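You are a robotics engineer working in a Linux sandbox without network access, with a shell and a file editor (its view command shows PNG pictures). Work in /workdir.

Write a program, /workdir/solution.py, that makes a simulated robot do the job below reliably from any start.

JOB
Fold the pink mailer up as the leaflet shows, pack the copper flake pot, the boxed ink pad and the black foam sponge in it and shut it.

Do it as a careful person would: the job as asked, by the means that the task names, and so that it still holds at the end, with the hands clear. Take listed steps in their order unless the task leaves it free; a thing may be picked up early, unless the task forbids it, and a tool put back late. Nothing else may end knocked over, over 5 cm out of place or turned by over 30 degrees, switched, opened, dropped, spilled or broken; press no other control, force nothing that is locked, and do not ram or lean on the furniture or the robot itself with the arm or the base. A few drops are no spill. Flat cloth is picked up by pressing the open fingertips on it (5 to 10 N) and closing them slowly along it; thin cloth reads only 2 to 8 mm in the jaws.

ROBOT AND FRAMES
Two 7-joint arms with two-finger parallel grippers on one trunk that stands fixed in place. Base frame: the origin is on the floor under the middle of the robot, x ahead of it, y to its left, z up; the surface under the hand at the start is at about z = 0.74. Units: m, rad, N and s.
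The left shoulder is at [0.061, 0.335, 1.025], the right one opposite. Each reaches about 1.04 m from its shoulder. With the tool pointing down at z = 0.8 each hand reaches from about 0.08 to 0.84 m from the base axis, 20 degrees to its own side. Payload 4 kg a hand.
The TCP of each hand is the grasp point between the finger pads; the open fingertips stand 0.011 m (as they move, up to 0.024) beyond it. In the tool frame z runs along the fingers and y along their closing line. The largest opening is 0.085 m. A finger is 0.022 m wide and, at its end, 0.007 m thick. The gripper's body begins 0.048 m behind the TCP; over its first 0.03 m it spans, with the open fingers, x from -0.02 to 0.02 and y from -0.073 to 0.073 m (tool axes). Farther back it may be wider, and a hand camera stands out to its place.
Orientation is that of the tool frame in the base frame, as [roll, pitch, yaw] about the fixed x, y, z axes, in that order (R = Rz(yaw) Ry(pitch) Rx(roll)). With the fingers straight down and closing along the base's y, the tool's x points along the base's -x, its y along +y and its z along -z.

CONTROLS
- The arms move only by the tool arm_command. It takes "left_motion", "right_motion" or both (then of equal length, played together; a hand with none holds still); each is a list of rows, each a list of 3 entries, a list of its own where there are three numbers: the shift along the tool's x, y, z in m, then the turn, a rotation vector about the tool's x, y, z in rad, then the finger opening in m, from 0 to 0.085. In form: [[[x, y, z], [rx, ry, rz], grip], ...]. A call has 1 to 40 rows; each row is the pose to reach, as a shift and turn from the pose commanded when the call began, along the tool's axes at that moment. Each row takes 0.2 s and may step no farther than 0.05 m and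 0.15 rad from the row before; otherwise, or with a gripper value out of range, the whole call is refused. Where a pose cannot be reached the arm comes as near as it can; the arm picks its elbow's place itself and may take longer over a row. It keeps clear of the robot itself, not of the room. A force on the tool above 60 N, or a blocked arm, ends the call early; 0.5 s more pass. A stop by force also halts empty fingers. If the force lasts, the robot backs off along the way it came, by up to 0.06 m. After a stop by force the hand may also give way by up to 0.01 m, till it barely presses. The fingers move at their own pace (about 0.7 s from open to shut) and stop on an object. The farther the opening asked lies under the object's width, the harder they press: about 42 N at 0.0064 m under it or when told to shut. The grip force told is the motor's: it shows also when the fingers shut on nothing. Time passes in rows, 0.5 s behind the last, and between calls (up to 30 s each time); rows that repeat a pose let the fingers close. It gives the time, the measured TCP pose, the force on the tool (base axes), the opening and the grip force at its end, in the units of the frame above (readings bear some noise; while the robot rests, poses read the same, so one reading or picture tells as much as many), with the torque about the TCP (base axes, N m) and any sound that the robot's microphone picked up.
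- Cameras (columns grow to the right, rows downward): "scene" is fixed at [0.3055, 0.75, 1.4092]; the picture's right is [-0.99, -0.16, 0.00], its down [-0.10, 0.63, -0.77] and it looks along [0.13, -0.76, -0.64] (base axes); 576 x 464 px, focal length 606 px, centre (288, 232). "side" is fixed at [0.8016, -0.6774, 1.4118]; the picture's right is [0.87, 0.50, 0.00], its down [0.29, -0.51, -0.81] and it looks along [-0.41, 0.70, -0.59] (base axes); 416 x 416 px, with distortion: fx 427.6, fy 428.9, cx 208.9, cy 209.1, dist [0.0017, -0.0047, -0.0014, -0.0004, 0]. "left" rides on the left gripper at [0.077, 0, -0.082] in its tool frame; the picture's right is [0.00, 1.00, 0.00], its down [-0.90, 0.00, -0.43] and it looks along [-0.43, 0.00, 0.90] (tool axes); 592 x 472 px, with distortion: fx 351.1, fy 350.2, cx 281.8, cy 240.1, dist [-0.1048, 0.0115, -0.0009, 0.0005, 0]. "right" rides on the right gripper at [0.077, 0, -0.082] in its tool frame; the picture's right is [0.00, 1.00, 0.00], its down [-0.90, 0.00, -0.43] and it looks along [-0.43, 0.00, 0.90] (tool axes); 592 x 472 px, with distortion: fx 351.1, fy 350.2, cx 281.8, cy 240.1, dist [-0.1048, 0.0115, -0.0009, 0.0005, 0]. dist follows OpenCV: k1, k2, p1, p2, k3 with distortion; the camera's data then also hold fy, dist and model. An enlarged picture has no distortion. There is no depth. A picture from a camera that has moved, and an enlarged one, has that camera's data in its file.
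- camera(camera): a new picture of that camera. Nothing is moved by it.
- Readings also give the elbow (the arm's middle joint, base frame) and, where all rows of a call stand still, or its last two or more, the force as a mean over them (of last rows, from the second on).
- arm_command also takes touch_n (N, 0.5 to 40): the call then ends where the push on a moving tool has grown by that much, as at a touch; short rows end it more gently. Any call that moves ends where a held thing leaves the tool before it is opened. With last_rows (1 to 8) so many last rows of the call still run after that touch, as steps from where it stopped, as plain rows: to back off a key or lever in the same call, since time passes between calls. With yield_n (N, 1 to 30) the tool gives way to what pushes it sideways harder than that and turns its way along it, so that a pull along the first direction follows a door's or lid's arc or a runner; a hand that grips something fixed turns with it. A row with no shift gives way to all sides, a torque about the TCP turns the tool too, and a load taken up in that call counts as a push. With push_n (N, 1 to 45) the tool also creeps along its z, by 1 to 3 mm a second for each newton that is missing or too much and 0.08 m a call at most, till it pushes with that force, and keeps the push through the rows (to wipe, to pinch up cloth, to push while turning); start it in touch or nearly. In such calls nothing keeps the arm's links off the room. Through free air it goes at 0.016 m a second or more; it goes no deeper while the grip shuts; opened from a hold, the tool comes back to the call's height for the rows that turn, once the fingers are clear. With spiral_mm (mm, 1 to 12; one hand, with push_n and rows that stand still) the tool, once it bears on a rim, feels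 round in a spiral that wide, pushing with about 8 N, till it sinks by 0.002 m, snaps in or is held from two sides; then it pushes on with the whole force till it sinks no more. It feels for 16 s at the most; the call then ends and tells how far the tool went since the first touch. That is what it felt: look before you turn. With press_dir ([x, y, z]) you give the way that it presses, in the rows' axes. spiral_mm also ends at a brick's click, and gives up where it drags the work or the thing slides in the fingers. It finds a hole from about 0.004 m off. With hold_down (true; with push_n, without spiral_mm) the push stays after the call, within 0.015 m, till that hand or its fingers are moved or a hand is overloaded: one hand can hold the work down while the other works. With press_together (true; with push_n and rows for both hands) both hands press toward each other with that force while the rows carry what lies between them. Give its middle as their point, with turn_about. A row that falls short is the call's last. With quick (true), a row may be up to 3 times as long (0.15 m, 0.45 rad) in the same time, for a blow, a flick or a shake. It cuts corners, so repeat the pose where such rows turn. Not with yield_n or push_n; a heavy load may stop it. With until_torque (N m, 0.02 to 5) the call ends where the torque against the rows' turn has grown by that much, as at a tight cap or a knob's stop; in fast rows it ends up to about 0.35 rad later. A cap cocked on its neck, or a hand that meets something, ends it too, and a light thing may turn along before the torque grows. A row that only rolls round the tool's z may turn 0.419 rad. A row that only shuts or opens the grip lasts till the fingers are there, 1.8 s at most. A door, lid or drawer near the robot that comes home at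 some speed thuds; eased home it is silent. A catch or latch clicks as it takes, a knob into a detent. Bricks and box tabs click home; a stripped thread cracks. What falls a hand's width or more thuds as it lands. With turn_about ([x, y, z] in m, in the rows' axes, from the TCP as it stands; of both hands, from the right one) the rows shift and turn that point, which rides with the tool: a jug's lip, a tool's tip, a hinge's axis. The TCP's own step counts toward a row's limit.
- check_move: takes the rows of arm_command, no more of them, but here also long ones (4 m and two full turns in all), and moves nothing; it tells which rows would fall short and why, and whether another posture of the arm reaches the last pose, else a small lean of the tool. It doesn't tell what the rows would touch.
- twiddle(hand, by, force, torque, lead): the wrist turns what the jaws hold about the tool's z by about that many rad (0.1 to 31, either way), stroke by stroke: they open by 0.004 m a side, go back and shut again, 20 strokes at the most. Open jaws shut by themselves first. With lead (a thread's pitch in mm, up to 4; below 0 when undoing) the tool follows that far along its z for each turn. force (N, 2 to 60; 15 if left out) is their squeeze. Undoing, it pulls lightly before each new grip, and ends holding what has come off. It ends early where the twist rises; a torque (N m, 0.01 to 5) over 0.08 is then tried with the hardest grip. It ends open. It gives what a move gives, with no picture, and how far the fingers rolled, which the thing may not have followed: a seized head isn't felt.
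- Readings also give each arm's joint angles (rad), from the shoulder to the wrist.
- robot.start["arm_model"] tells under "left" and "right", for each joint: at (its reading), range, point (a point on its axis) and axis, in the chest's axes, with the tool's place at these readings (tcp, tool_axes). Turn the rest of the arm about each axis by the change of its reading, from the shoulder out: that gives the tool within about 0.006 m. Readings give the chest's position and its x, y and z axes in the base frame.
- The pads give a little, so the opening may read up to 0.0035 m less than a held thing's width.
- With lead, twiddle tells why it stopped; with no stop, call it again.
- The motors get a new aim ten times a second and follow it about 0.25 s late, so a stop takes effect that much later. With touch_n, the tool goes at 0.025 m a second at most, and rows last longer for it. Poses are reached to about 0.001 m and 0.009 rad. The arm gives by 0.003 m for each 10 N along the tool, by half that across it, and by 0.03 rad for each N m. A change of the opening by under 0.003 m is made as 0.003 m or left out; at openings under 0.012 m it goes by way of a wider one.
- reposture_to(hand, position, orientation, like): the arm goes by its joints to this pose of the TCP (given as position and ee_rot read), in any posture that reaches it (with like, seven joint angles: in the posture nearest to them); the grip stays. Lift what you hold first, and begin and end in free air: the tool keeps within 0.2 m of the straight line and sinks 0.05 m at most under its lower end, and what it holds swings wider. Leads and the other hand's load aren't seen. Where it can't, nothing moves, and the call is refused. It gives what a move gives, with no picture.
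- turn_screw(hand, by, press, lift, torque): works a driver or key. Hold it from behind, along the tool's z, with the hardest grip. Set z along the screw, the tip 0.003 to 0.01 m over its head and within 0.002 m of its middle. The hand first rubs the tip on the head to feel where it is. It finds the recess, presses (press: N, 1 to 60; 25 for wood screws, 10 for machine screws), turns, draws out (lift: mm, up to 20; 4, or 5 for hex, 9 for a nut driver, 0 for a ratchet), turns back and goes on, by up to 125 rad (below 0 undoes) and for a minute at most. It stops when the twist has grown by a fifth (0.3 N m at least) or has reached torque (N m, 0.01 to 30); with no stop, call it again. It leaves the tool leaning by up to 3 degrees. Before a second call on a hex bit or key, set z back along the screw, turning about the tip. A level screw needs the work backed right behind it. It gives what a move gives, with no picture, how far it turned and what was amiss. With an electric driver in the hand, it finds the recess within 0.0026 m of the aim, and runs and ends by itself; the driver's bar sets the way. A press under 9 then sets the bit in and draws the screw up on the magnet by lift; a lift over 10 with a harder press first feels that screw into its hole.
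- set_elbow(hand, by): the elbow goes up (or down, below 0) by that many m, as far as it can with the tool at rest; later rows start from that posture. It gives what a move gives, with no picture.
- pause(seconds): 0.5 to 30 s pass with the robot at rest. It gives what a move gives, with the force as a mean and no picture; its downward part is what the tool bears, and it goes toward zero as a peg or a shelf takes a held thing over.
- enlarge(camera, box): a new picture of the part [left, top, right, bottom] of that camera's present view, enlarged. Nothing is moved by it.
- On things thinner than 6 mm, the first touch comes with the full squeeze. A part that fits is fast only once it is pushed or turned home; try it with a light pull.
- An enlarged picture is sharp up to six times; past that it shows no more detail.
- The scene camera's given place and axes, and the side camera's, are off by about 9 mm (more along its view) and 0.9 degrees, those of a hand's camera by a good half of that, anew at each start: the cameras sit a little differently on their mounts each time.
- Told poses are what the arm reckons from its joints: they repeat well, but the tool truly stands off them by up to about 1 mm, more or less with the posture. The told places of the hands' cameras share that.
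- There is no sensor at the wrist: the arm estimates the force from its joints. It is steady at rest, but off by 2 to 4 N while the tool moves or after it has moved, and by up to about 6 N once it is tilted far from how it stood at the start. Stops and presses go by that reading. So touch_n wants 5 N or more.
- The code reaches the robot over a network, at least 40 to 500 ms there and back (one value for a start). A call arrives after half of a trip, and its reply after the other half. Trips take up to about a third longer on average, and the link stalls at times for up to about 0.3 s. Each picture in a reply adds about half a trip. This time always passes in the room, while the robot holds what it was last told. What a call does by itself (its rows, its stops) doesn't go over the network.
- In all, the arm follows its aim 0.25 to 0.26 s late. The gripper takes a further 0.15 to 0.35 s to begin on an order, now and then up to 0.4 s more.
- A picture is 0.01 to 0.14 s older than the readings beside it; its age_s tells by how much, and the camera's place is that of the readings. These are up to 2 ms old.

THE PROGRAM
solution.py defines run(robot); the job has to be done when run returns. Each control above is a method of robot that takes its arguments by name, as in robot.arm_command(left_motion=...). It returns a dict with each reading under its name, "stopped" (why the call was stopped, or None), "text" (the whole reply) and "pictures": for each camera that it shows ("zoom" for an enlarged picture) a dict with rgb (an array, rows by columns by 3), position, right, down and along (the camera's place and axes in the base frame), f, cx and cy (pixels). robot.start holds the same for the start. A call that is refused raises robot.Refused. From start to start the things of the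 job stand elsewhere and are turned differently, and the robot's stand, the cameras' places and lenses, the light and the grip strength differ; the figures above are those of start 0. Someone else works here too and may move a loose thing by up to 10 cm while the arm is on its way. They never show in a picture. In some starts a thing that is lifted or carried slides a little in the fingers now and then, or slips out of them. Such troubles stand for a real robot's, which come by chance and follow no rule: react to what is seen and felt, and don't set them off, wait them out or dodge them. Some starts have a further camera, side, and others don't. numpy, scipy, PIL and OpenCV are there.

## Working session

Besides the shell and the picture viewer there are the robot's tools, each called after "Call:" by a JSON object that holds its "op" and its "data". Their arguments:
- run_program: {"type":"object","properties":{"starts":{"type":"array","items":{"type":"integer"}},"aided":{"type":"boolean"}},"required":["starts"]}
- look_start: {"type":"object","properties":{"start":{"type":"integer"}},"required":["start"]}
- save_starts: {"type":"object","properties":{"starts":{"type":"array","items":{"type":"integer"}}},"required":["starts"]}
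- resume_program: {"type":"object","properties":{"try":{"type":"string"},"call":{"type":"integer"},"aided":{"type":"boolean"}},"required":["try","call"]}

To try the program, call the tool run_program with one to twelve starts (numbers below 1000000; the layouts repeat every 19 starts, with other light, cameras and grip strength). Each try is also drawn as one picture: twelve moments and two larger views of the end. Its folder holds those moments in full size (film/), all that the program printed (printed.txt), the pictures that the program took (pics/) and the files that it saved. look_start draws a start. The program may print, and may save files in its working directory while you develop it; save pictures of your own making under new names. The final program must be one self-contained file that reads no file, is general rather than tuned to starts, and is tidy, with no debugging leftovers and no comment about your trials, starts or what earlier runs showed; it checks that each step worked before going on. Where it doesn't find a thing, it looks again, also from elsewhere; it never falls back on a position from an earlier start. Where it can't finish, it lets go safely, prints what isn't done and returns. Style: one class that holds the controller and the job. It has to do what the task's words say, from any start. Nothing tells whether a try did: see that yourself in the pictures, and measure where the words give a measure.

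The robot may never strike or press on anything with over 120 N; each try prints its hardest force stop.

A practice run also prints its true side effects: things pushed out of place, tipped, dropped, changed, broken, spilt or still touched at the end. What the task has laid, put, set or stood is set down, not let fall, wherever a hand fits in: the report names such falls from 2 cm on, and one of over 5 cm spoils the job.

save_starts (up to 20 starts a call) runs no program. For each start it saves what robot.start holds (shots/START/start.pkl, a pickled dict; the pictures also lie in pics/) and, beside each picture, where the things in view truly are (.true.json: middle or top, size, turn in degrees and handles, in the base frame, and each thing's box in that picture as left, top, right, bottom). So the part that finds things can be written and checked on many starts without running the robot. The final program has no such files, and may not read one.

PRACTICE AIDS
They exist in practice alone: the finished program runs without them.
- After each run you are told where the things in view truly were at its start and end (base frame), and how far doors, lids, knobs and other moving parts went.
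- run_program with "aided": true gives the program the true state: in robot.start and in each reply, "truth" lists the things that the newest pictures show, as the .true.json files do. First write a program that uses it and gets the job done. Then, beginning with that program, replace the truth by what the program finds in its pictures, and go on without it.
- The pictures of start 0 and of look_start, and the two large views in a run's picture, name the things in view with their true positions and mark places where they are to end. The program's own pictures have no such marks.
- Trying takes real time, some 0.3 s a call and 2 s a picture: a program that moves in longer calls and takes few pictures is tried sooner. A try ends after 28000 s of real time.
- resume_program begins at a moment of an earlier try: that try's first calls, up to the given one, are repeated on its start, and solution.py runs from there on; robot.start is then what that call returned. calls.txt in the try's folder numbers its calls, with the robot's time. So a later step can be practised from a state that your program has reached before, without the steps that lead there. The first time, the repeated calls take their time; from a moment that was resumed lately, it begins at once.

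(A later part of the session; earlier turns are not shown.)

View /tmp/m0.png

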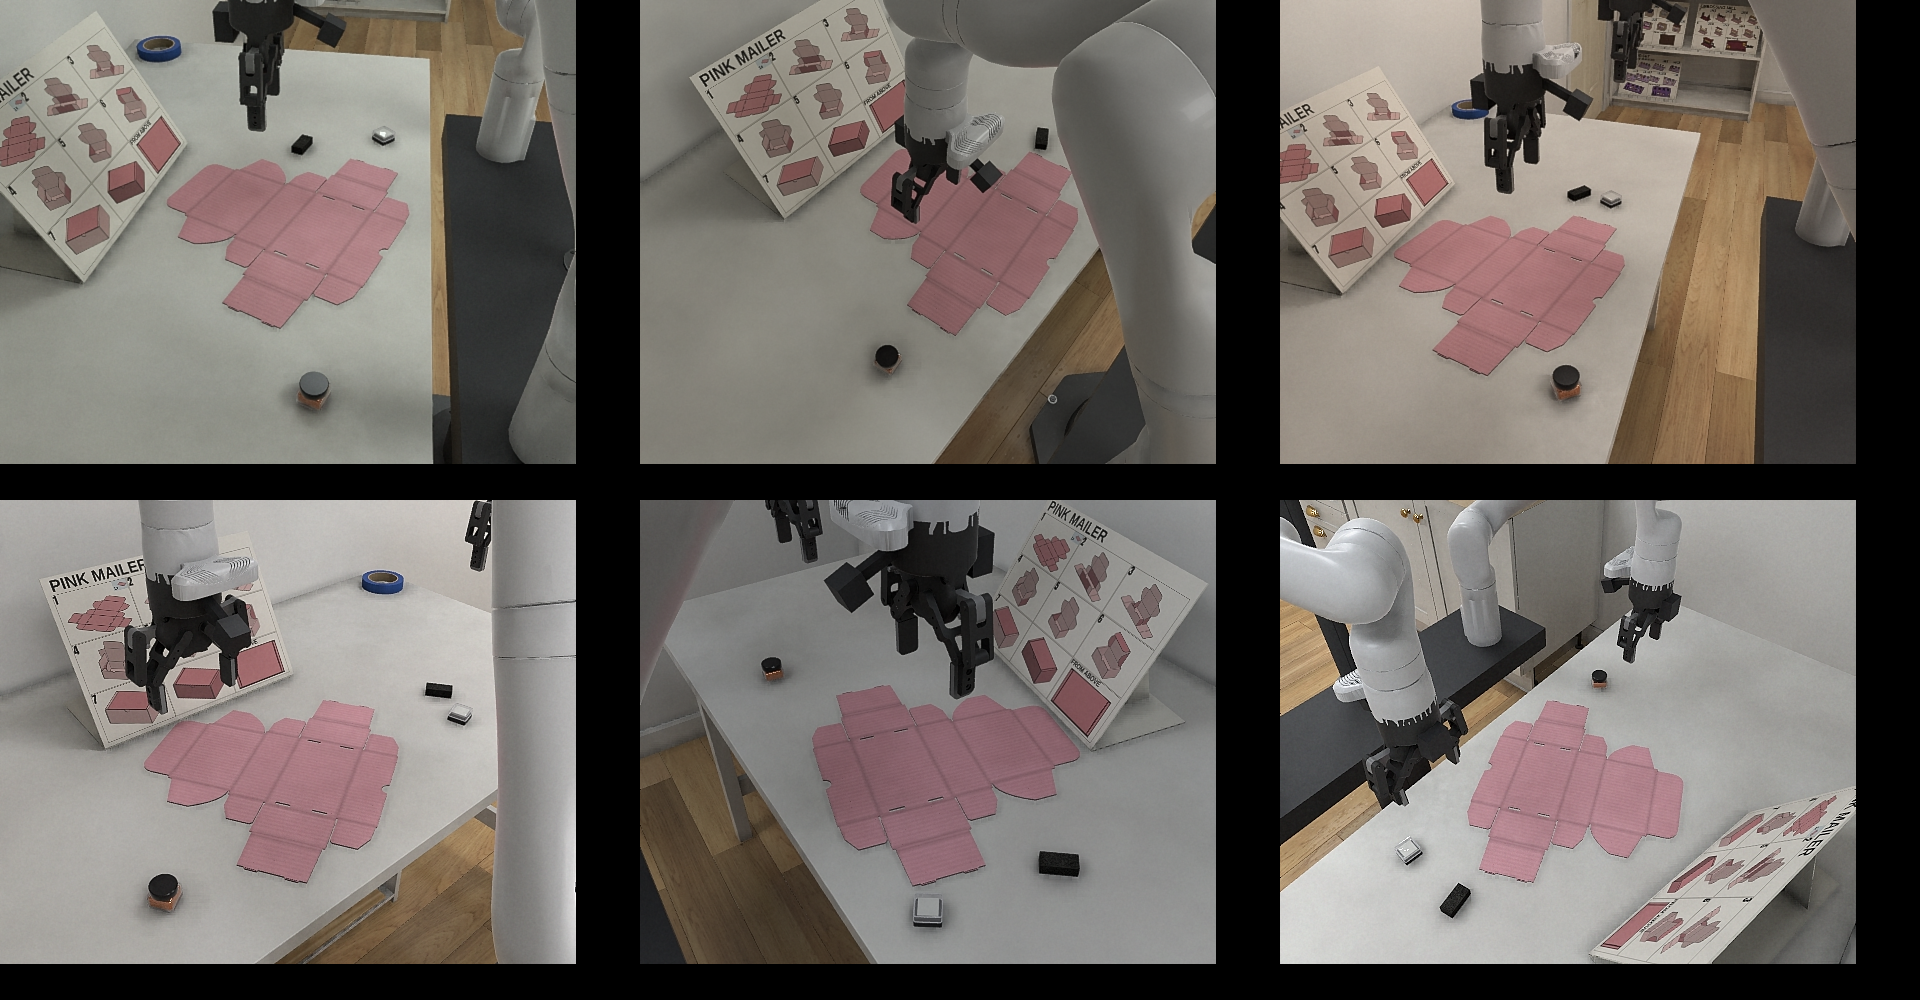

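View /tmp/m6.png

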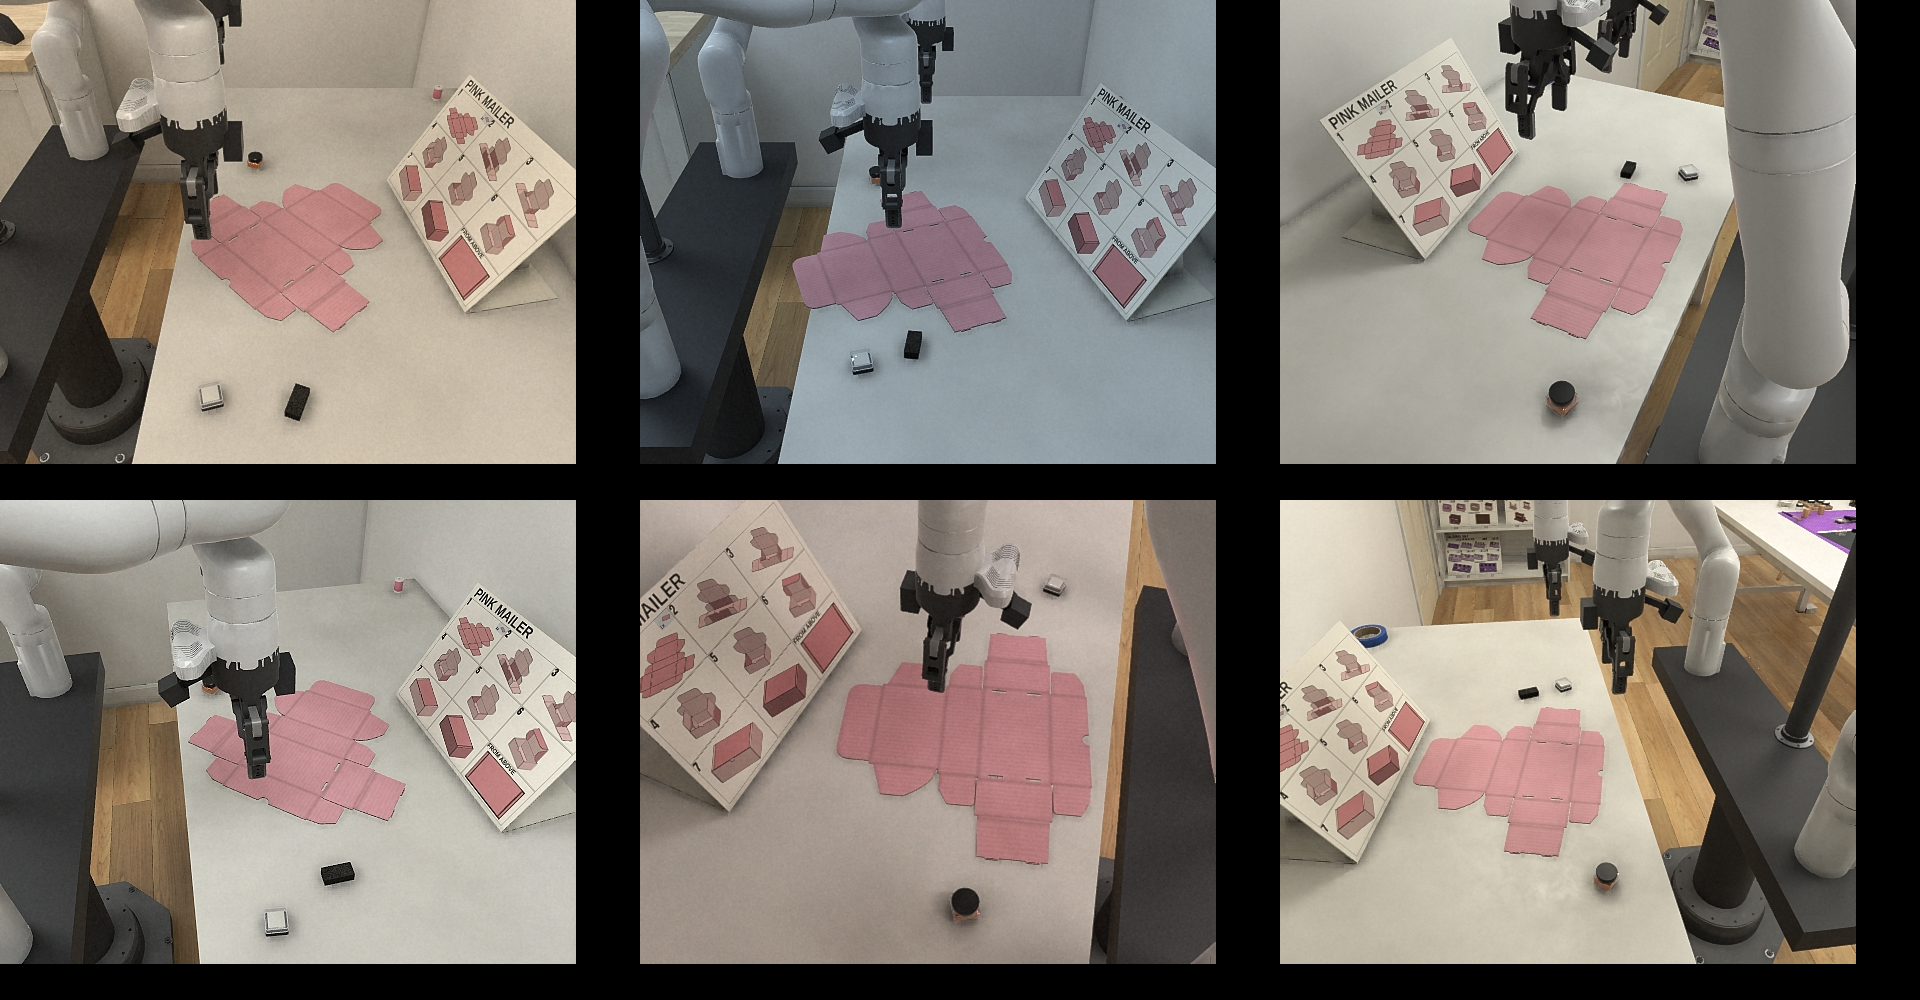

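View /tmp/m12.png

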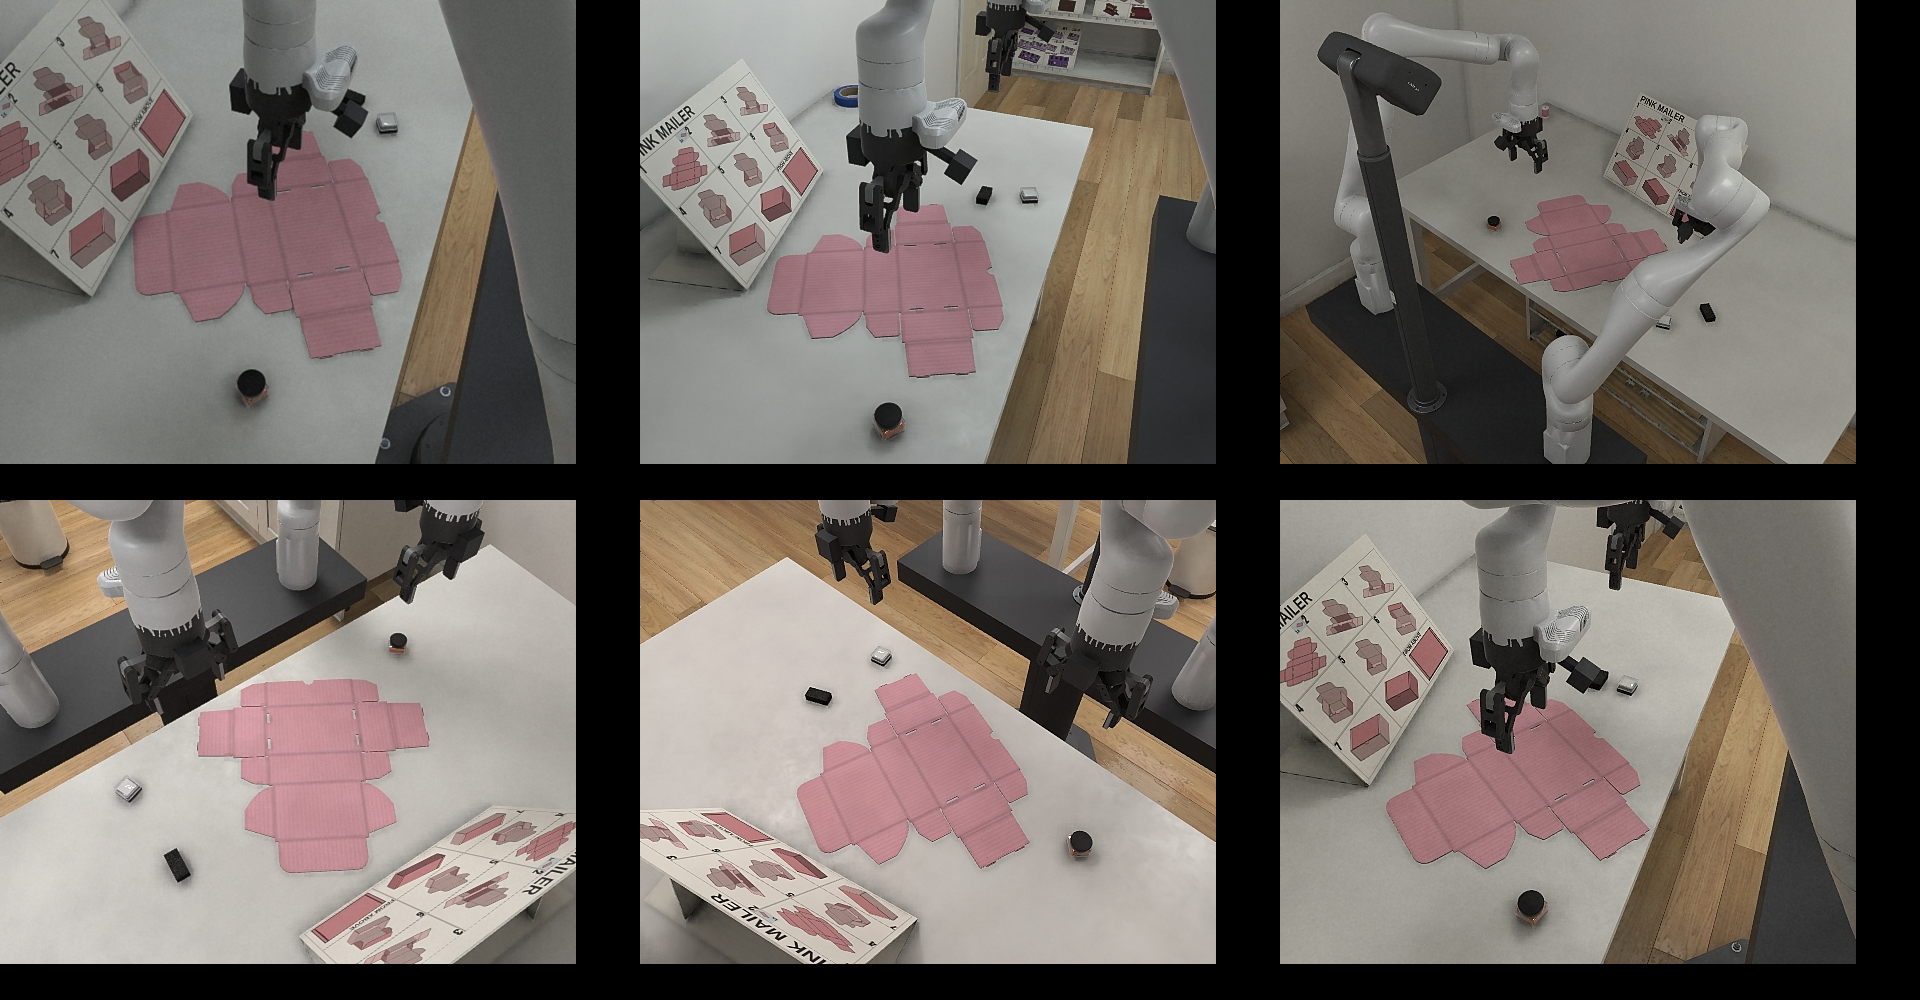

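```bash
cd /workdir; mkdir -p dev; cat > solution.py <<'E'
import numpy as np, json, pickle
from scipy.spatial.transform import Rotation as Rot
from PIL import Image
def pose(r,h): return np.array(r[h+'_position']), Rot.from_euler('xyz',r[h+'_ee_rot']).as_matrix()
def move(robot,r,h,p,R,g):
    p0,R0=pose(r,h)
    d=R0.T@(np.array(p)-p0); w=Rot.from_matrix(R0.T@R).as_rotvec()
    n=int(max(np.linalg.norm(d)/0.04,np.linalg.norm(w)/0.12))+1
    rows=[[list(d*k/n),list(w*k/n),g] for k in range(1,n+1)]
    return robot.arm_command(**{h+'_motion':rows})
D=np.diag([-1.,1,-1])
def run(robot):
    r=robot.start
    print(json.dumps(r.get('truth')))
    # leaflet look
    R=Rot.from_euler('y',-0.45).as_matrix()@D
    r=move(robot,r,'right',[0.5,-0.4,1.05],D,0.085)
    r=move(robot,r,'left',[0.52,-0.02,0.98],R,0.085)
    print(r['text']); print(list(r.keys())); print(r['pictures'].keys())
    r=robot.camera(camera='left')
    print(r['text']); print(list(r.keys()))
    for b in ([100,50,300,210],[280,50,480,210],[100,180,300,340],[280,180,480,340]):
        z=robot.enlarge(camera='left',box=b)
        print({k:(v if k!='rgb' else v.shape) for k,v in z['pictures']['zoom'].items()})
    R=Rot.from_euler('y',0.44).as_matrix()@D
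    r=move(robot,r,'left',[0.5,0.0,1.1],R,0.085)
    r=robot.camera(camera='left')
    print(json.dumps(r.get('truth')))
    z=robot.enlarge(camera='scene',box=[200,0,400,160])
    z=robot.enlarge(camera='side',box=[50,100,200,300])
E
```

```text
(no output)
```

Call:
{"op": "run_program", "data": {"starts": [8], "aided": true}}

```text
start 8: the program crashed; ended at 7 s after 7 calls; force stops 0; side effects: none; picture: runs/002_start8/film.png
truly, at the start (base frame, m): pink mailer middle [0.376, 0.015, 0.741], turned -89.0 degrees; copper flake pot middle [0.301, 0.36, 0.756], turned 168.0 degrees; pink mailer inside top [0.38, 0.015, 0.743], turned -89.0 degrees; boxed ink pad middle [0.312, -0.302, 0.751], turned -135.0 degrees; black foam sponge middle [0.442, -0.252, 0.749]; pink mailer right inner wall middle [0.381, -0.179, 0.741], turned to 0.0 degrees (shut 90.0, open 0.0); pink mailer right back ear middle [0.466, -0.098, 0.741], turned to 0.0 degrees (shut 90.0, open 0.0); pink mailer right wall top middle [0.38, -0.145, 0.741], turned to 0.0 degrees (shut 90.0, open 0.0); pink mailer right lid wing middle [0.554, -0.086, 0.741], turned to 0.0 degrees (shut 90.0, open 0.0); pink mailer right outer wall middle [0.379, -0.11, 0.741], turned to -0.0 degrees (shut 90.0, open 0.0); pink mailer left back ear middle [0.46, 0.132, 0.741], turned to 0.0 degrees (shut 90.0, open 0.0); pink mailer left wall top middle [0.372, 0.175, 0.741], turned to 0.0 degrees (shut 90.0, open 0.0); pink mailer left outer wall middle [0.373, 0.14, 0.741], turned to -0.0 degrees (shut 90.0, open 0.0); pink mailer left inner wall middle [0.371, 0.209, 0.741], turned to 0.0 degrees (shut 90.0, open 0.0); pink mailer right front ear middle [0.292, -0.102, 0.741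], turned to -0.0 degrees (shut 90.0, open 0.0); pink mailer left lid wing middle [0.548, 0.125, 0.741], turned to 0.0 degrees (shut 90.0, open 0.0)
truly, at the end (base frame, m): pink mailer middle [0.376, 0.015, 0.741], turned -89.0 degrees; copper flake pot middle [0.301, 0.36, 0.756], turned 168.0 degrees; pink mailer inside top [0.38, 0.015, 0.743], turned -89.0 degrees; boxed ink pad middle [0.312, -0.302, 0.751], turned -135.0 degrees; black foam sponge middle [0.442, -0.252, 0.749]; pink mailer lid middle [0.551, 0.02, 0.741], turned to -0.0 degrees (shut 90.0, open 0.0); pink mailer back wall middle [0.464, 0.017, 0.741], turned to -0.0 degrees (shut 90.0, open 0.0); pink mailer right lid wing middle [0.554, -0.086, 0.741], turned to 0.0 degrees (shut 90.0, open 0.0); pink mailer right back ear middle [0.466, -0.098, 0.741], turned to 0.0 degrees (shut 90.0, open 0.0); pink mailer tuck flap middle [0.633, 0.022, 0.741], turned to -0.0 degrees (shut 90.0, open 0.0); pink mailer left lid wing middle [0.548, 0.125, 0.741], turned to 0.0 degrees (shut 90.0, open 0.0); pink mailer left back ear middle [0.46, 0.132, 0.741], turned to 0.0 degrees (shut 90.0, open 0.0); pink mailer right outer wall middle [0.379, -0.11, 0.741], turned to -0.0 degrees (shut 90.0, open 0.0); pink mailer right wall top middle [0.38, -0.145, 0.741], turned to 0.0 degrees (shut 90.0, open 0.0); mailer leaflet middle [0.787, 0.011, 0.873], turned -84.0 degrees; pink mailer right inner wall middle [0.381, -0.179, 0.741], turned to 0.0 degrees (shut 90.0, open 0.0)
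truly, parts that move: pink mailer right inner wall turns from 90 (shut) to 0 (open) degrees: 0 at the start, 0 to 0 on the way, 0 at the end; pink mailer right back ear turns from 90 (shut) to 0 (open) degrees: 0 at the start, 0 to 0 on the way, 0 at the end; pink mailer right wall top turns from 90 (shut) to 0 (open) degrees: 0 at the start, 0 to 0 on the way, 0 at the end; pink mailer right lid wing turns from 90 (shut) to 0 (open) degrees: 0 at the start, 0 to 0 on the way, 0 at the end; pink mailer right outer wall turns from 90 (shut) to 0 (open) degrees: -0 at the start, -0 to -0 on the way, -0 at the end; pink mailer left back ear turns from 90 (shut) to 0 (open) degrees: 0 at the start, 0 to 0 on the way, 0 at the end; pink mailer left wall top turns from 90 (shut) to 0 (open) degrees: 0 at the start, 0 to 0 on the way, 0 at the end; pink mailer left outer wall turns from 90 (shut) to 0 (open) degrees: -0 at the start, -0 to -0 on the way, -0 at the end
que: [-0.23, -0.11, -0.04]
right_opening: 0.0852
right_grip_force: 0.0
right_joint angles: [-0.805, 0.531, -1.075, 1.417, 0.464, 1.463, 2.883]
right_elbow: [0.1979, -0.486, 1.391]
left joints allow a turn about the tool's z of: [1.396, -6.283]
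chest position: [-0.0002, -0.0, 1.0247]
chest axes: [[1.0, -0.0001, 0.0], [0.0001, 1.0, 0.0], [0.0, 0.0, 1.0]]
['stopped', 'text', 'clock', 'left_position', 'left_ee_rot', 'left_wrist_force', 'left_ft_torque', 'left_opening', 'left_grip_force', 'left_joint angles', 'left_elbow', 'right_position', 'right_ee_rot', 'right_wrist_force', 'right_ft_torque', 'right_opening', 'right_grip_force', 'right_joint angles', 'right_elbow', "left joints allow a turn about the tool's z of", 'chest position', 'chest axes', 'truth', 'pictures']
dict_keys([])
taken
['stopped', 'text', 'taken', 'truth', 'pictures']
{'position': array([ 0.4154, -0.0208,  1.0214]), 'right': array([-0.003 ,  1.    , -0.0011]), 'down': array([0.6299, 0.0028, 0.7767]), 'along': array([ 0.7767,  0.0016, -0.6299]), 'f': 967.8, 'cx': 537.3, 'cy': 559.2, 'age_s': 0.02, 'rgb': (476, 592, 3)}
{'position': array([ 0.4154, -0.0208,  1.0214]), 'right': array([-0.003 ,  1.    , -0.0011]), 'down': array([0.6299, 0.0028, 0.7767]), 'along': array([ 0.7767,  0.0016, -0.6299]), 'f': 962.8, 'cx': 7.7, 'cy': 558.8, 'age_s': 0.038, 'rgb': (476, 592, 3)}
{'position': array([ 0.4154, -0.0208,  1.0213]), 'right': array([-0.003 ,  1.    , -0.0011]), 'down': array([0.63  , 0.0027, 0.7766]), 'along': array([ 0.7766,  0.0016, -0.63  ]), 'f': 1001.2, 'cx': 539.5, 'cy': 177.8, 'age_s': 0.03, 'rgb': (476, 592, 3)}
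{'position': array([ 0.4154, -0.0208,  1.0213]), 'right': array([-0.003 ,  1.    , -0.0011]), 'down': array([0.63  , 0.0027, 0.7766]), 'along': array([ 0.7766,  0.0017, -0.63  ]), 'f': 995.1, 'cx': 5.0, 'cy': 177.9, 'age_s': 0.039, 'rgb': (476, 592, 3)}
Traceback (most recent call last):
  File "solution.py", line 26, in run
    r=move(robot,r,'left',[0.5,0.0,1.1],R,0.085)
  File "solution.py", line 6, in move
    p0,R0=pose(r,h)
          ~~~~^^^^^
  File "solution.py", line 4, in pose
    def pose(r,h): return np.array(r[h+'_position']), Rot.from_euler('xyz',r[h+'_ee_rot']).as_matrix()
                                   ~^^^^^^^^^^^^^^^
KeyError: 'left_position'
```

```bash
cd /workdir; ls -R runs/002_start8; cat runs/002_start8/calls.txt; head -c 3000 runs/002_start8/printed.txt | tail -c 300; grep -n -A12 '^clock' runs/002_start8/printed.txt | head -40
```

```text
runs/002_start8:
calls.txt
film
film.png
pics
printed.txt
solution.py

runs/002_start8/film:
00_0s.png
01_0s.png
02_0s.png
03_5s.png
04_5s.png
05_5s.png
06_5s.png
07_5s.png
08_5s.png
09_7s.png
10_7s.png
11_7s.png

runs/002_start8/pics:
000_left.json
000_left.png
000_right.json
000_right.png
000_scene.json
000_scene.png
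000_side.json
000_side.png
003_left.json
003_left.png
004_zoom.json
004_zoom.png
005_zoom.json
005_zoom.png
007_zoom.json
007_zoom.png
008_zoom.json
008_zoom.png
1 1.7 s arm_command
2 3.9 s arm_command
3 4.2 s camera
4 4.9 s enlarge
5 5.4 s enlarge
6 6.0 s enlarge
7 6.6 s enlarge
0.297, -0.121, 0.741]], "moves": "turns", "axis": [-1.0, -0.02, 0.0], "pivot": [0.29, -0.077, 0.741], "now": -0.0, "shut_open": [90.0, 0.0]}, {"name": "pink mailer left lid wing", "centre": [0.548, 0.125, 0.741], "handles": [[0.559, 0.148, 0.741]], "moves": "turns", "axis": [1.0, 0.02, 0.0], "pivot"2:clock: 3.9
3-left_position: [0.5198, -0.0201, 0.9799]
4-left_ee_rot: [3.14, 0.445, -3.138]
5-left_wrist_force: [0.7, -2.3, 1.7]
6-left_ft_torque: [0.11, 0.21, -0.04]
7-left_opening: 0.0852
8-left_grip_force: 0.0
9-left_joint angles: [0.506, 0.541, -0.494, 1.522, 0.742, 0.974, 1.85]
10-left_elbow: [0.25, 0.232, 1.3869]
11-right_position: [0.4993, -0.4003, 1.0506]
12-right_ee_rot: [3.141, 0.002, -3.14]
13-right_wrist_force: [-0.8, -0.1, -0.1]
14-right_ft_torque: [-0.23, -0.11, -0.04]
```

View /workdir/runs/002_start8/pics/003_left.png

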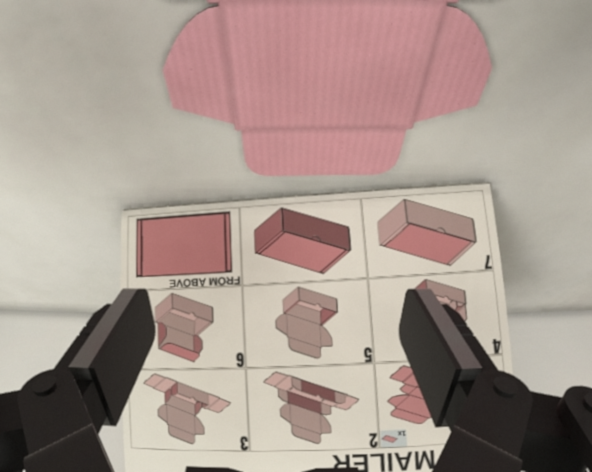

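View /workdir/runs/002_start8/film.png

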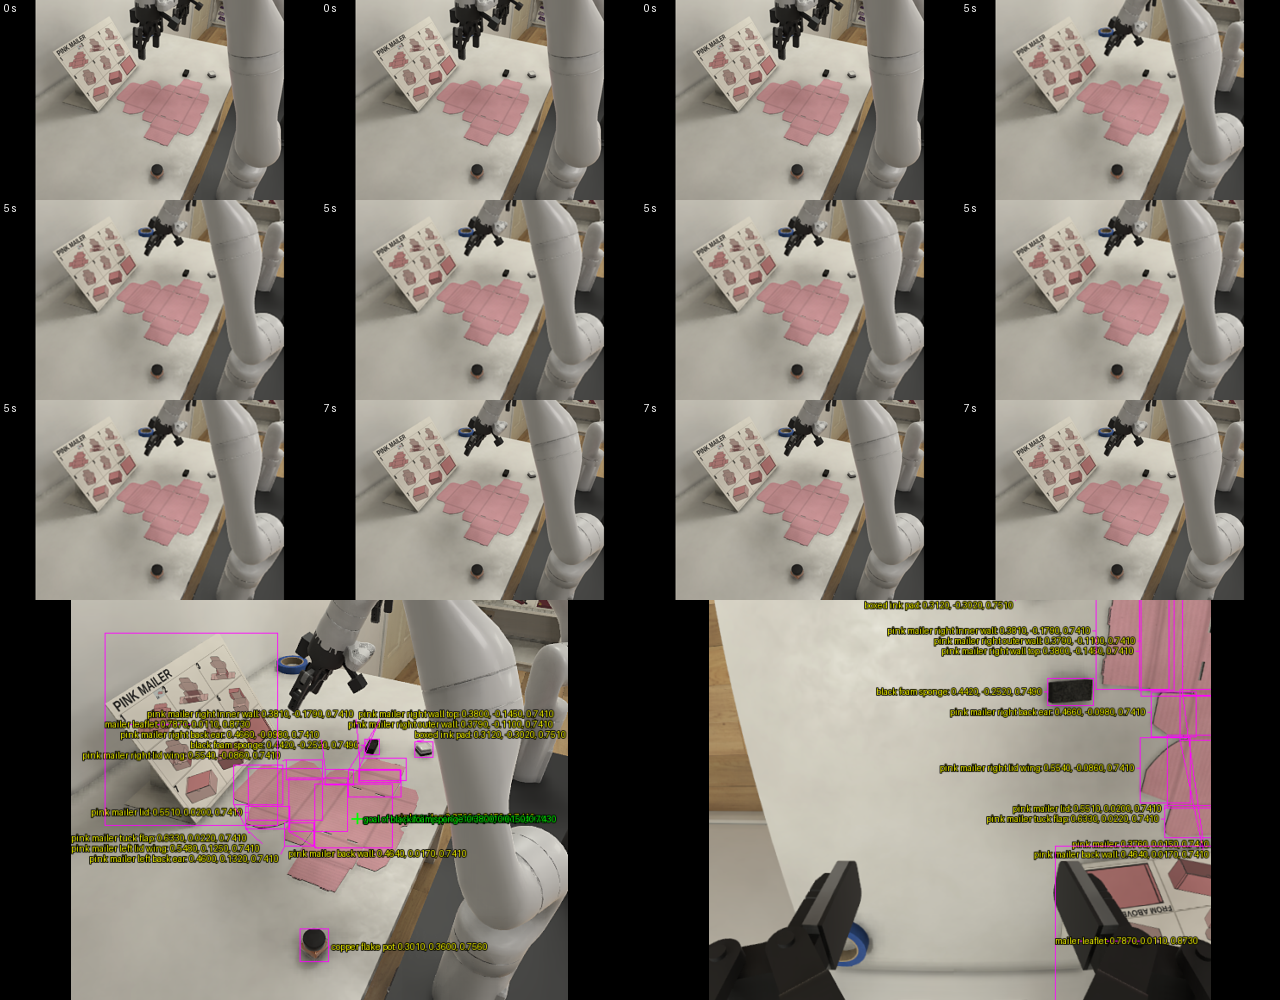

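```bash
cd /workdir; cat > solution.py <<'E'
import numpy as np, json, pickle
from scipy.spatial.transform import Rotation as Rot
from PIL import Image
def pose(r,h): return np.array(r[h+'_position']), Rot.from_euler('xyz',r[h+'_ee_rot']).as_matrix()
def move(robot,r,h,p,R,g):
    p0,R0=pose(r,h)
    d=R0.T@(np.array(p)-p0); w=Rot.from_matrix(R0.T@R).as_rotvec()
    n=int(max(np.linalg.norm(d)/0.04,np.linalg.norm(w)/0.12))+1
    rows=[[list(d*k/n),list(w*k/n),g] for k in range(1,n+1)]
    return robot.arm_command(**{h+'_motion':rows})
D=np.diag([-1.,1,-1])
def run(robot):
    r=robot.start
    T={}
    R=Rot.from_euler('y',-1.1).as_matrix()@D
    r=move(robot,r,'right',[0.5,-0.4,1.05],D,0.085)
    r=move(robot,r,'left',[0.62,-0.02,1.08],R,0.085)
    c=robot.camera(camera='left')
    for t in c['truth']: T[t['name']]=t
    for b in ([100,0,300,160],[280,0,480,160],[100,130,300,290],[280,130,480,290]):
        z=robot.enlarge(camera='left',box=b)
    R=Rot.from_euler('y',0.44).as_matrix()@D
    r=move(robot,r,'left',[0.42,0.015,1.1],R,0.085)
    c=robot.camera(camera='left')
    for t in c['truth']: T[t['name']]=t
    r=move(robot,r,'left',[0.42,0.1,0.9],R,0.085)
    c=robot.camera(camera='left')
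    for t in c['truth']: T[t['name']]=t
    c=robot.camera(camera='scene')
    for t in c['truth']: T[t['name']]=t
    c=robot.camera(camera='side')
    for t in c['truth']: T[t['name']]=t
    json.dump(T,open('truth8.json','w'))
E
```

```text
(no output)
```

Call:
{"op": "run_program", "data": {"starts": [8], "aided": true}}

```text
start 8: the program ran to its end; ended at 16 s after 13 calls; force stops 0; side effects: none; picture: runs/003_start8/film.png
truly, at the start (base frame, m): pink mailer middle [0.376, 0.015, 0.741], turned -89.0 degrees; copper flake pot middle [0.301, 0.36, 0.756], turned 168.0 degrees; pink mailer inside top [0.38, 0.015, 0.743], turned -89.0 degrees; boxed ink pad middle [0.312, -0.302, 0.751], turned -135.0 degrees; black foam sponge middle [0.442, -0.252, 0.749]; pink mailer right inner wall middle [0.381, -0.179, 0.741], turned to 0.0 degrees (shut 90.0, open 0.0); pink mailer right back ear middle [0.466, -0.098, 0.741], turned to 0.0 degrees (shut 90.0, open 0.0); pink mailer right wall top middle [0.38, -0.145, 0.741], turned to 0.0 degrees (shut 90.0, open 0.0); pink mailer right lid wing middle [0.554, -0.086, 0.741], turned to 0.0 degrees (shut 90.0, open 0.0); pink mailer right outer wall middle [0.379, -0.11, 0.741], turned to -0.0 degrees (shut 90.0, open 0.0); pink mailer left back ear middle [0.46, 0.132, 0.741], turned to 0.0 degrees (shut 90.0, open 0.0); pink mailer left wall top middle [0.372, 0.175, 0.741], turned to 0.0 degrees (shut 90.0, open 0.0); pink mailer left outer wall middle [0.373, 0.14, 0.741], turned to -0.0 degrees (shut 90.0, open 0.0); pink mailer left inner wall middle [0.371, 0.209, 0.741], turned to 0.0 degrees (shut 90.0, open 0.0); pink mailer right front ear middle [0.292, -0.102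, 0.741], turned to -0.0 degrees (shut 90.0, open 0.0); pink mailer left lid wing middle [0.548, 0.125, 0.741], turned to 0.0 degrees (shut 90.0, open 0.0)
truly, at the end (base frame, m): pink mailer middle [0.376, 0.015, 0.741], turned -89.0 degrees; copper flake pot middle [0.301, 0.36, 0.756], turned 168.0 degrees; pink mailer inside top [0.38, 0.015, 0.743], turned -89.0 degrees; boxed ink pad middle [0.312, -0.302, 0.751], turned -135.0 degrees; black foam sponge middle [0.442, -0.252, 0.749]; pink mailer left back ear middle [0.46, 0.132, 0.741], turned to 0.0 degrees (shut 90.0, open 0.0); pink mailer left outer wall middle [0.373, 0.14, 0.741], turned to -0.0 degrees (shut 90.0, open 0.0); pink mailer left wall top middle [0.372, 0.175, 0.741], turned to 0.0 degrees (shut 90.0, open 0.0); pink mailer back wall middle [0.464, 0.017, 0.741], turned to -0.0 degrees (shut 90.0, open 0.0); pink mailer left inner wall middle [0.371, 0.209, 0.741], turned to 0.0 degrees (shut 90.0, open 0.0); pink mailer left lid wing middle [0.548, 0.125, 0.741], turned to 0.0 degrees (shut 90.0, open 0.0); pink mailer left front ear middle [0.287, 0.128, 0.741], turned to -0.0 degrees (shut 90.0, open 0.0); pink mailer lid middle [0.551, 0.02, 0.741], turned to -0.0 degrees (shut 90.0, open 0.0); pink mailer front wall middle [0.289, 0.013, 0.741], turned to 0.0 degrees (shut 90.0, open 0.0); pink mailer right back ear middle [0.466, -0.098, 0.741], turned to 0.0 degrees (shut 90.0, open 0.0); pink mailer right outer wall middle [0.379, -0.11, 0.741], turned to -0.0 degrees (shut 90.0, open 0.0)
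truly, parts that move: pink mailer right inner wall turns from 90 (shut) to 0 (open) degrees: 0 at the start, 0 to 0 on the way, 0 at the end; pink mailer right back ear turns from 90 (shut) to 0 (open) degrees: 0 at the start, 0 to 0 on the way, 0 at the end; pink mailer right wall top turns from 90 (shut) to 0 (open) degrees: 0 at the start, 0 to 0 on the way, 0 at the end; pink mailer right lid wing turns from 90 (shut) to 0 (open) degrees: 0 at the start, 0 to 0 on the way, 0 at the end; pink mailer right outer wall turns from 90 (shut) to 0 (open) degrees: -0 at the start, -0 to -0 on the way, -0 at the end; pink mailer left back ear turns from 90 (shut) to 0 (open) degrees: 0 at the start, 0 to 0 on the way, 0 at the end; pink mailer left wall top turns from 90 (shut) to 0 (open) degrees: 0 at the start, 0 to 0 on the way, 0 at the end; pink mailer left outer wall turns from 90 (shut) to 0 (open) degrees: -0 at the start, -0 to -0 on the way, -0 at the end
```

```bash
cd /workdir; ls runs/003_start8 runs/003_start8/pics; python3 - <<'E'
from PIL import Image
import glob
f=sorted(glob.glob('/workdir/runs/003_start8/pics/*zoom.png'))
W=Image.new('RGB',(592*2,476*2))
for j,x in enumerate(f): W.paste(Image.open(x),((j%2)*592,(j//2)*476))
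W.rotate(180).resize((1776,1428),Image.LANCZOS).save('/tmp/leaf.png')
E
```

```text
runs/003_start8:
calls.txt
film
film.png
pics
printed.txt
solution.py
truth8.json

runs/003_start8/pics:
000_left.json
000_left.png
000_right.json
000_right.png
000_scene.json
000_scene.png
000_side.json
000_side.png
003_left.json
003_left.png
005_zoom.json
005_zoom.png
006_zoom.json
006_zoom.png
007_zoom.json
007_zoom.png
008_zoom.json
008_zoom.png
011_left.json
011_left.png
013_left.json
013_left.png
014_scene.json
014_scene.png
015_side.json
015_side.png
```

View /tmp/leaf.png

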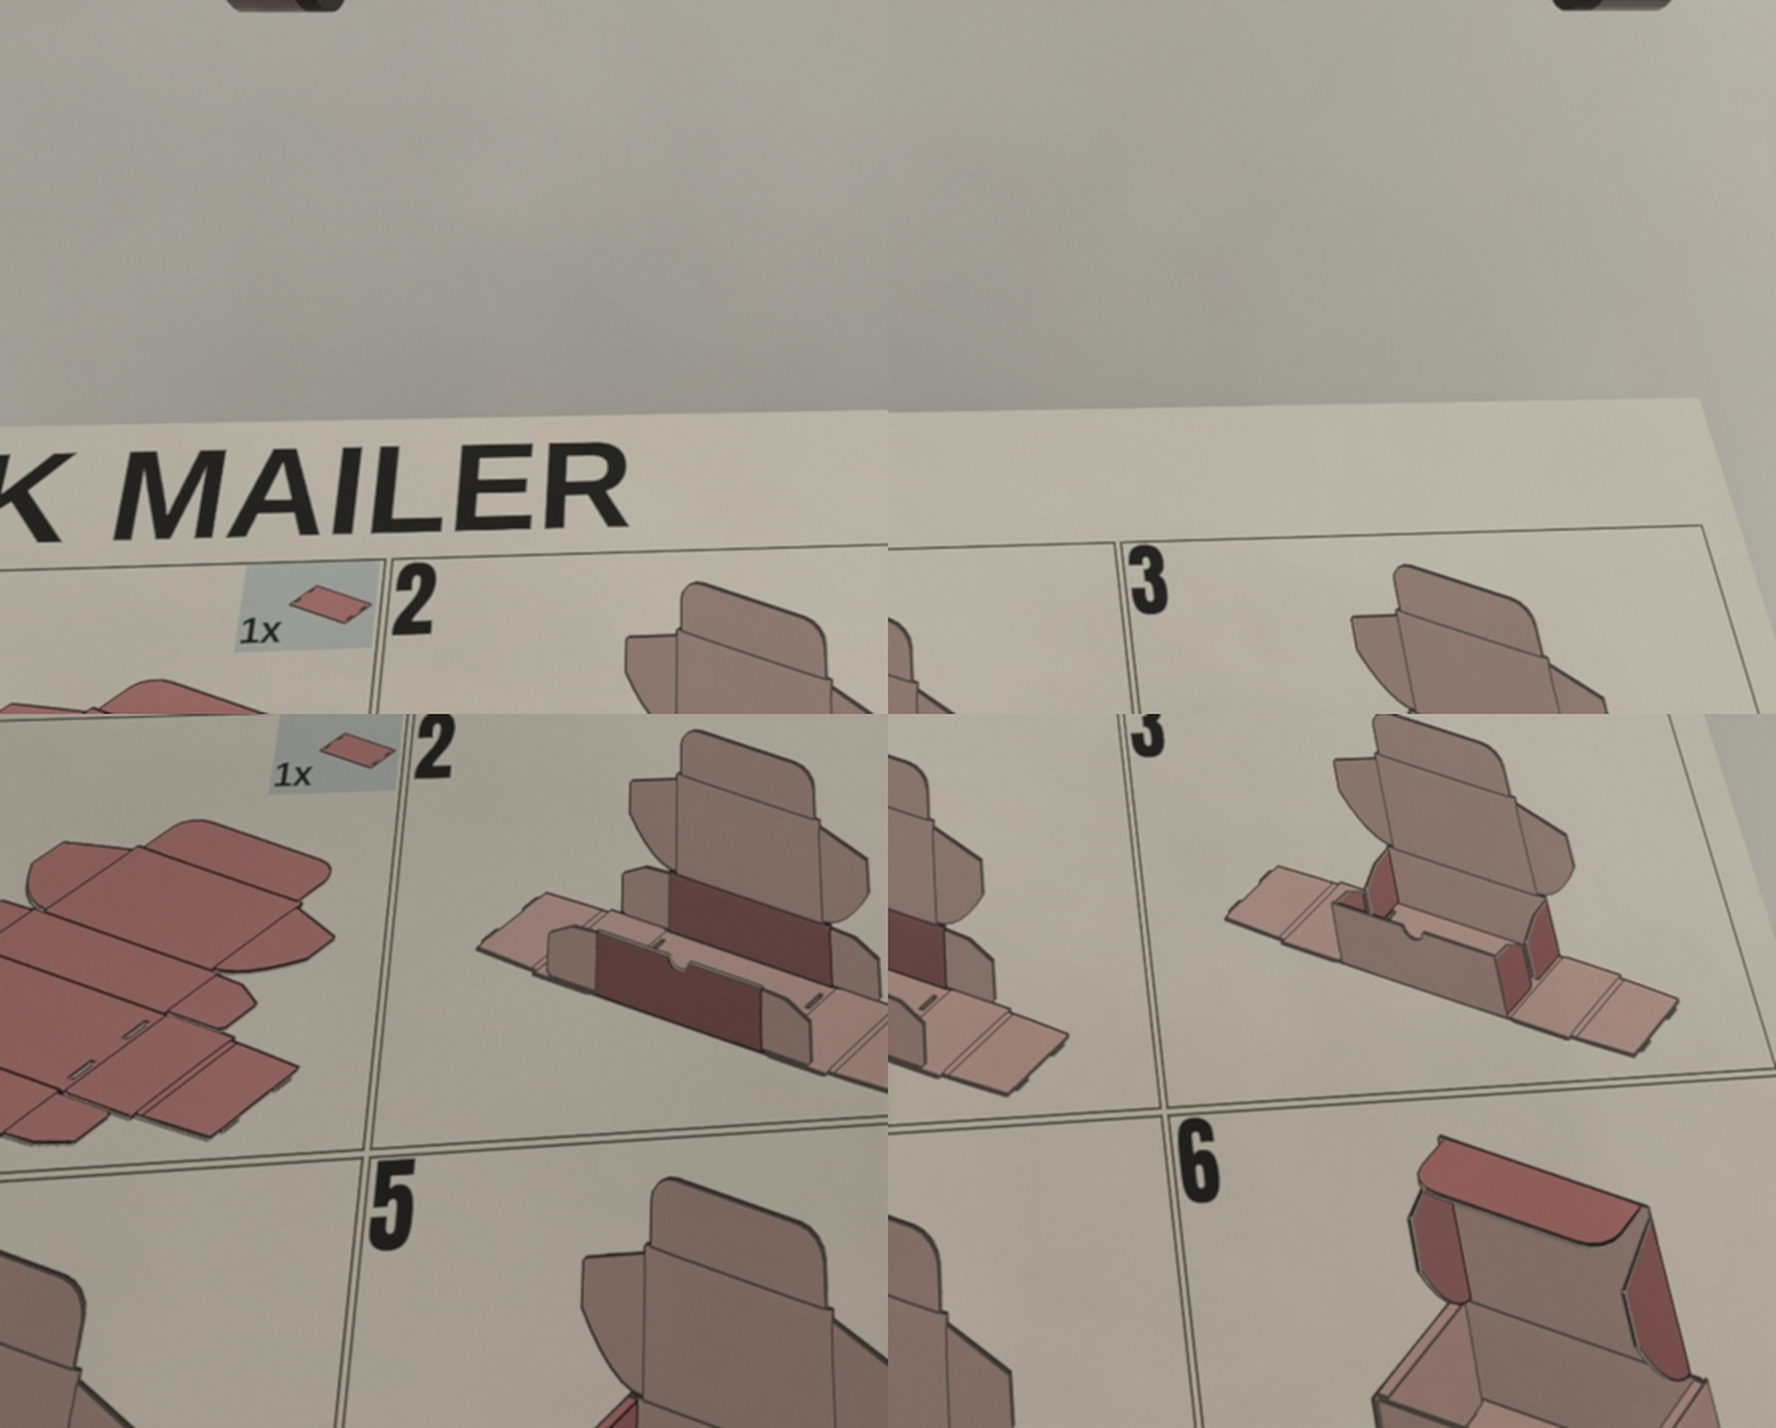

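```bash
cd /workdir; python3 - <<'E'
from PIL import Image
import glob
f=sorted(glob.glob('/workdir/runs/002_start8/pics/*zoom.png'))
W=Image.new('RGB',(592*2,476*2))
for j,x in enumerate(f): W.paste(Image.open(x),((j%2)*592,(j//2)*476))
W.rotate(180).crop((0,0,1184,952)).save('/tmp/leaf.png')
a=Image.open('/workdir/runs/003_start8/pics/011_left.png').resize((1184,944),Image.LANCZOS); a.save('/tmp/a.png')
E
python3 - <<'E'
import json,numpy as np
T=json.load(open('/workdir/runs/003_start8/truth8.json'))
m=T['pink mailer']; c=np.array(m['centre'])
ax=np.array(T['pink mailer left outer wall']['axis']); 
a=np.arctan2(.007,.257)
R=np.array([[np.cos(a),np.sin(a),0],[-np.sin(a),np.cos(a),0],[0,0,1]])
for n,t in T.items():
    t.pop('box',None)
    print(n,{k:(np.round(R@(np.array(v)-c),4).tolist() if k in('centre','pivot') else v) for k,v in t.items() if k not in('name','moves','shut_open','now')})
E
```

```text
pink mailer {'centre': [0.0, 0.0, 0.0], 'size': [0.186, 0.113, 0.003], 'yaw': -89.0, 'tilt': 0, 'foot_top_z': [0.74, 0.743]}
copper flake pot {'centre': [-0.0656, 0.3469, 0.015], 'size': [0.038, 0.037, 0.032], 'yaw': 168.0, 'tilt': 0, 'foot_top_z': [0.74, 0.772]}
pink mailer inside {'top': [0.38, 0.015, 0.743], 'size': [0.142, 0.086], 'yaw': -89.0}
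boxed ink pad {'centre': [-0.0726, -0.3151, 0.01], 'size': [0.035, 0.035, 0.022], 'yaw': -135.0, 'tilt': 0, 'foot_top_z': [0.74, 0.762]}
black foam sponge {'centre': [0.0587, -0.2687, 0.008], 'corners': [[0.428, -0.229, 0.752], [0.433, -0.278, 0.751], [0.456, -0.276, 0.752], [0.451, -0.227, 0.752]], 'top_z': 0.757}
mailer leaflet {'centre': [0.4107, -0.0152, 0.132], 'size': [0.42, 0.193, 0.265], 'yaw': -84.0, 'tilt': 0, 'foot_top_z': [0.74, 1.005]}
pink mailer tuck flap {'centre': [0.2571, -0.0, 0.0], 'handles': [[0.653, 0.022, 0.741]], 'axis': [0.02, -1.0, 0.0], 'pivot': [0.2291, -0.0002, 0.0]}
pink mailer lid {'centre': [0.1751, 0.0002, 0.0], 'axis': [0.02, -1.0, 0.0], 'pivot': [0.12, -0.0003, 0.0]}
pink mailer right lid wing {'centre': [0.1752, -0.1058, 0.0], 'handles': [[0.565, -0.108, 0.741]], 'axis': [-1.0, -0.02, 0.0], 'pivot': [0.1728, -0.0817, 0.0]}
pink mailer back wall {'centre': [0.088, -0.0004, 0.0], 'axis': [0.02, -1.0, 0.0], 'pivot': [0.057, 0.0004, 0.0]}
pink mailer left lid wing {'centre': [0.1749, 0.1053, 0.0], 'handles': [[0.559, 0.148, 0.741]], 'axis': [1.0, 0.02, 0.0], 'pivot': [0.1733, 0.0813, 0.0]}
pink mailer right back ear {'centre': [0.0869, -0.1154, 0.0], 'handles': [[0.462, -0.117, 0.741]], 'axis': [-1.0, -0.02, 0.0], 'pivot': [0.0886, -0.0894, 0.0]}
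pink mailer right inner wall {'centre': [-0.0003, -0.1941, 0.0], 'handles': [[0.381, -0.202, 0.741]], 'axis': [-1.0, -0.02, 0.0], 'pivot': [-0.0004, -0.163, 0.0]}
pink mailer left back ear {'centre': [0.0872, 0.1147, 0.0], 'handles': [[0.456, 0.152, 0.741]], 'axis': [1.0, 0.02, 0.0], 'pivot': [0.0895, 0.0896, 0.0]}
pink mailer right wall top {'centre': [-0.0004, -0.16, 0.0], 'axis': [-1.0, -0.02, 0.0], 'pivot': [-0.0002, -0.1561, 0.0]}
pink mailer right outer wall {'centre': [-0.0004, -0.125, 0.0], 'axis': [-1.0, -0.02, 0.0], 'pivot': [-0.0005, -0.093, 0.0]}
pink mailer front wall {'centre': [-0.087, 0.0004, 0.0], 'axis': [-0.02, 1.0, 0.0], 'pivot': [-0.056, 0.0005, 0.0]}
pink mailer left outer wall {'centre': [0.0004, 0.125, 0.0], 'axis': [1.0, 0.02, 0.0], 'pivot': [0.0006, 0.094, 0.0]}
pink mailer left wall top {'centre': [0.0004, 0.16, 0.0], 'axis': [1.0, 0.02, 0.0], 'pivot': [0.0003, 0.1571, 0.0]}
pink mailer left inner wall {'centre': [0.0003, 0.1941, 0.0], 'handles': [[0.371, 0.233, 0.741]], 'axis': [1.0, 0.02, 0.0], 'pivot': [0.0004, 0.163, 0.0]}
pink mailer left front ear {'centre': [-0.0859, 0.1154, 0.0], 'handles': [[0.29, 0.148, 0.741]], 'axis': [1.0, 0.02, 0.0], 'pivot': [-0.0886, 0.0904, 0.0]}
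```

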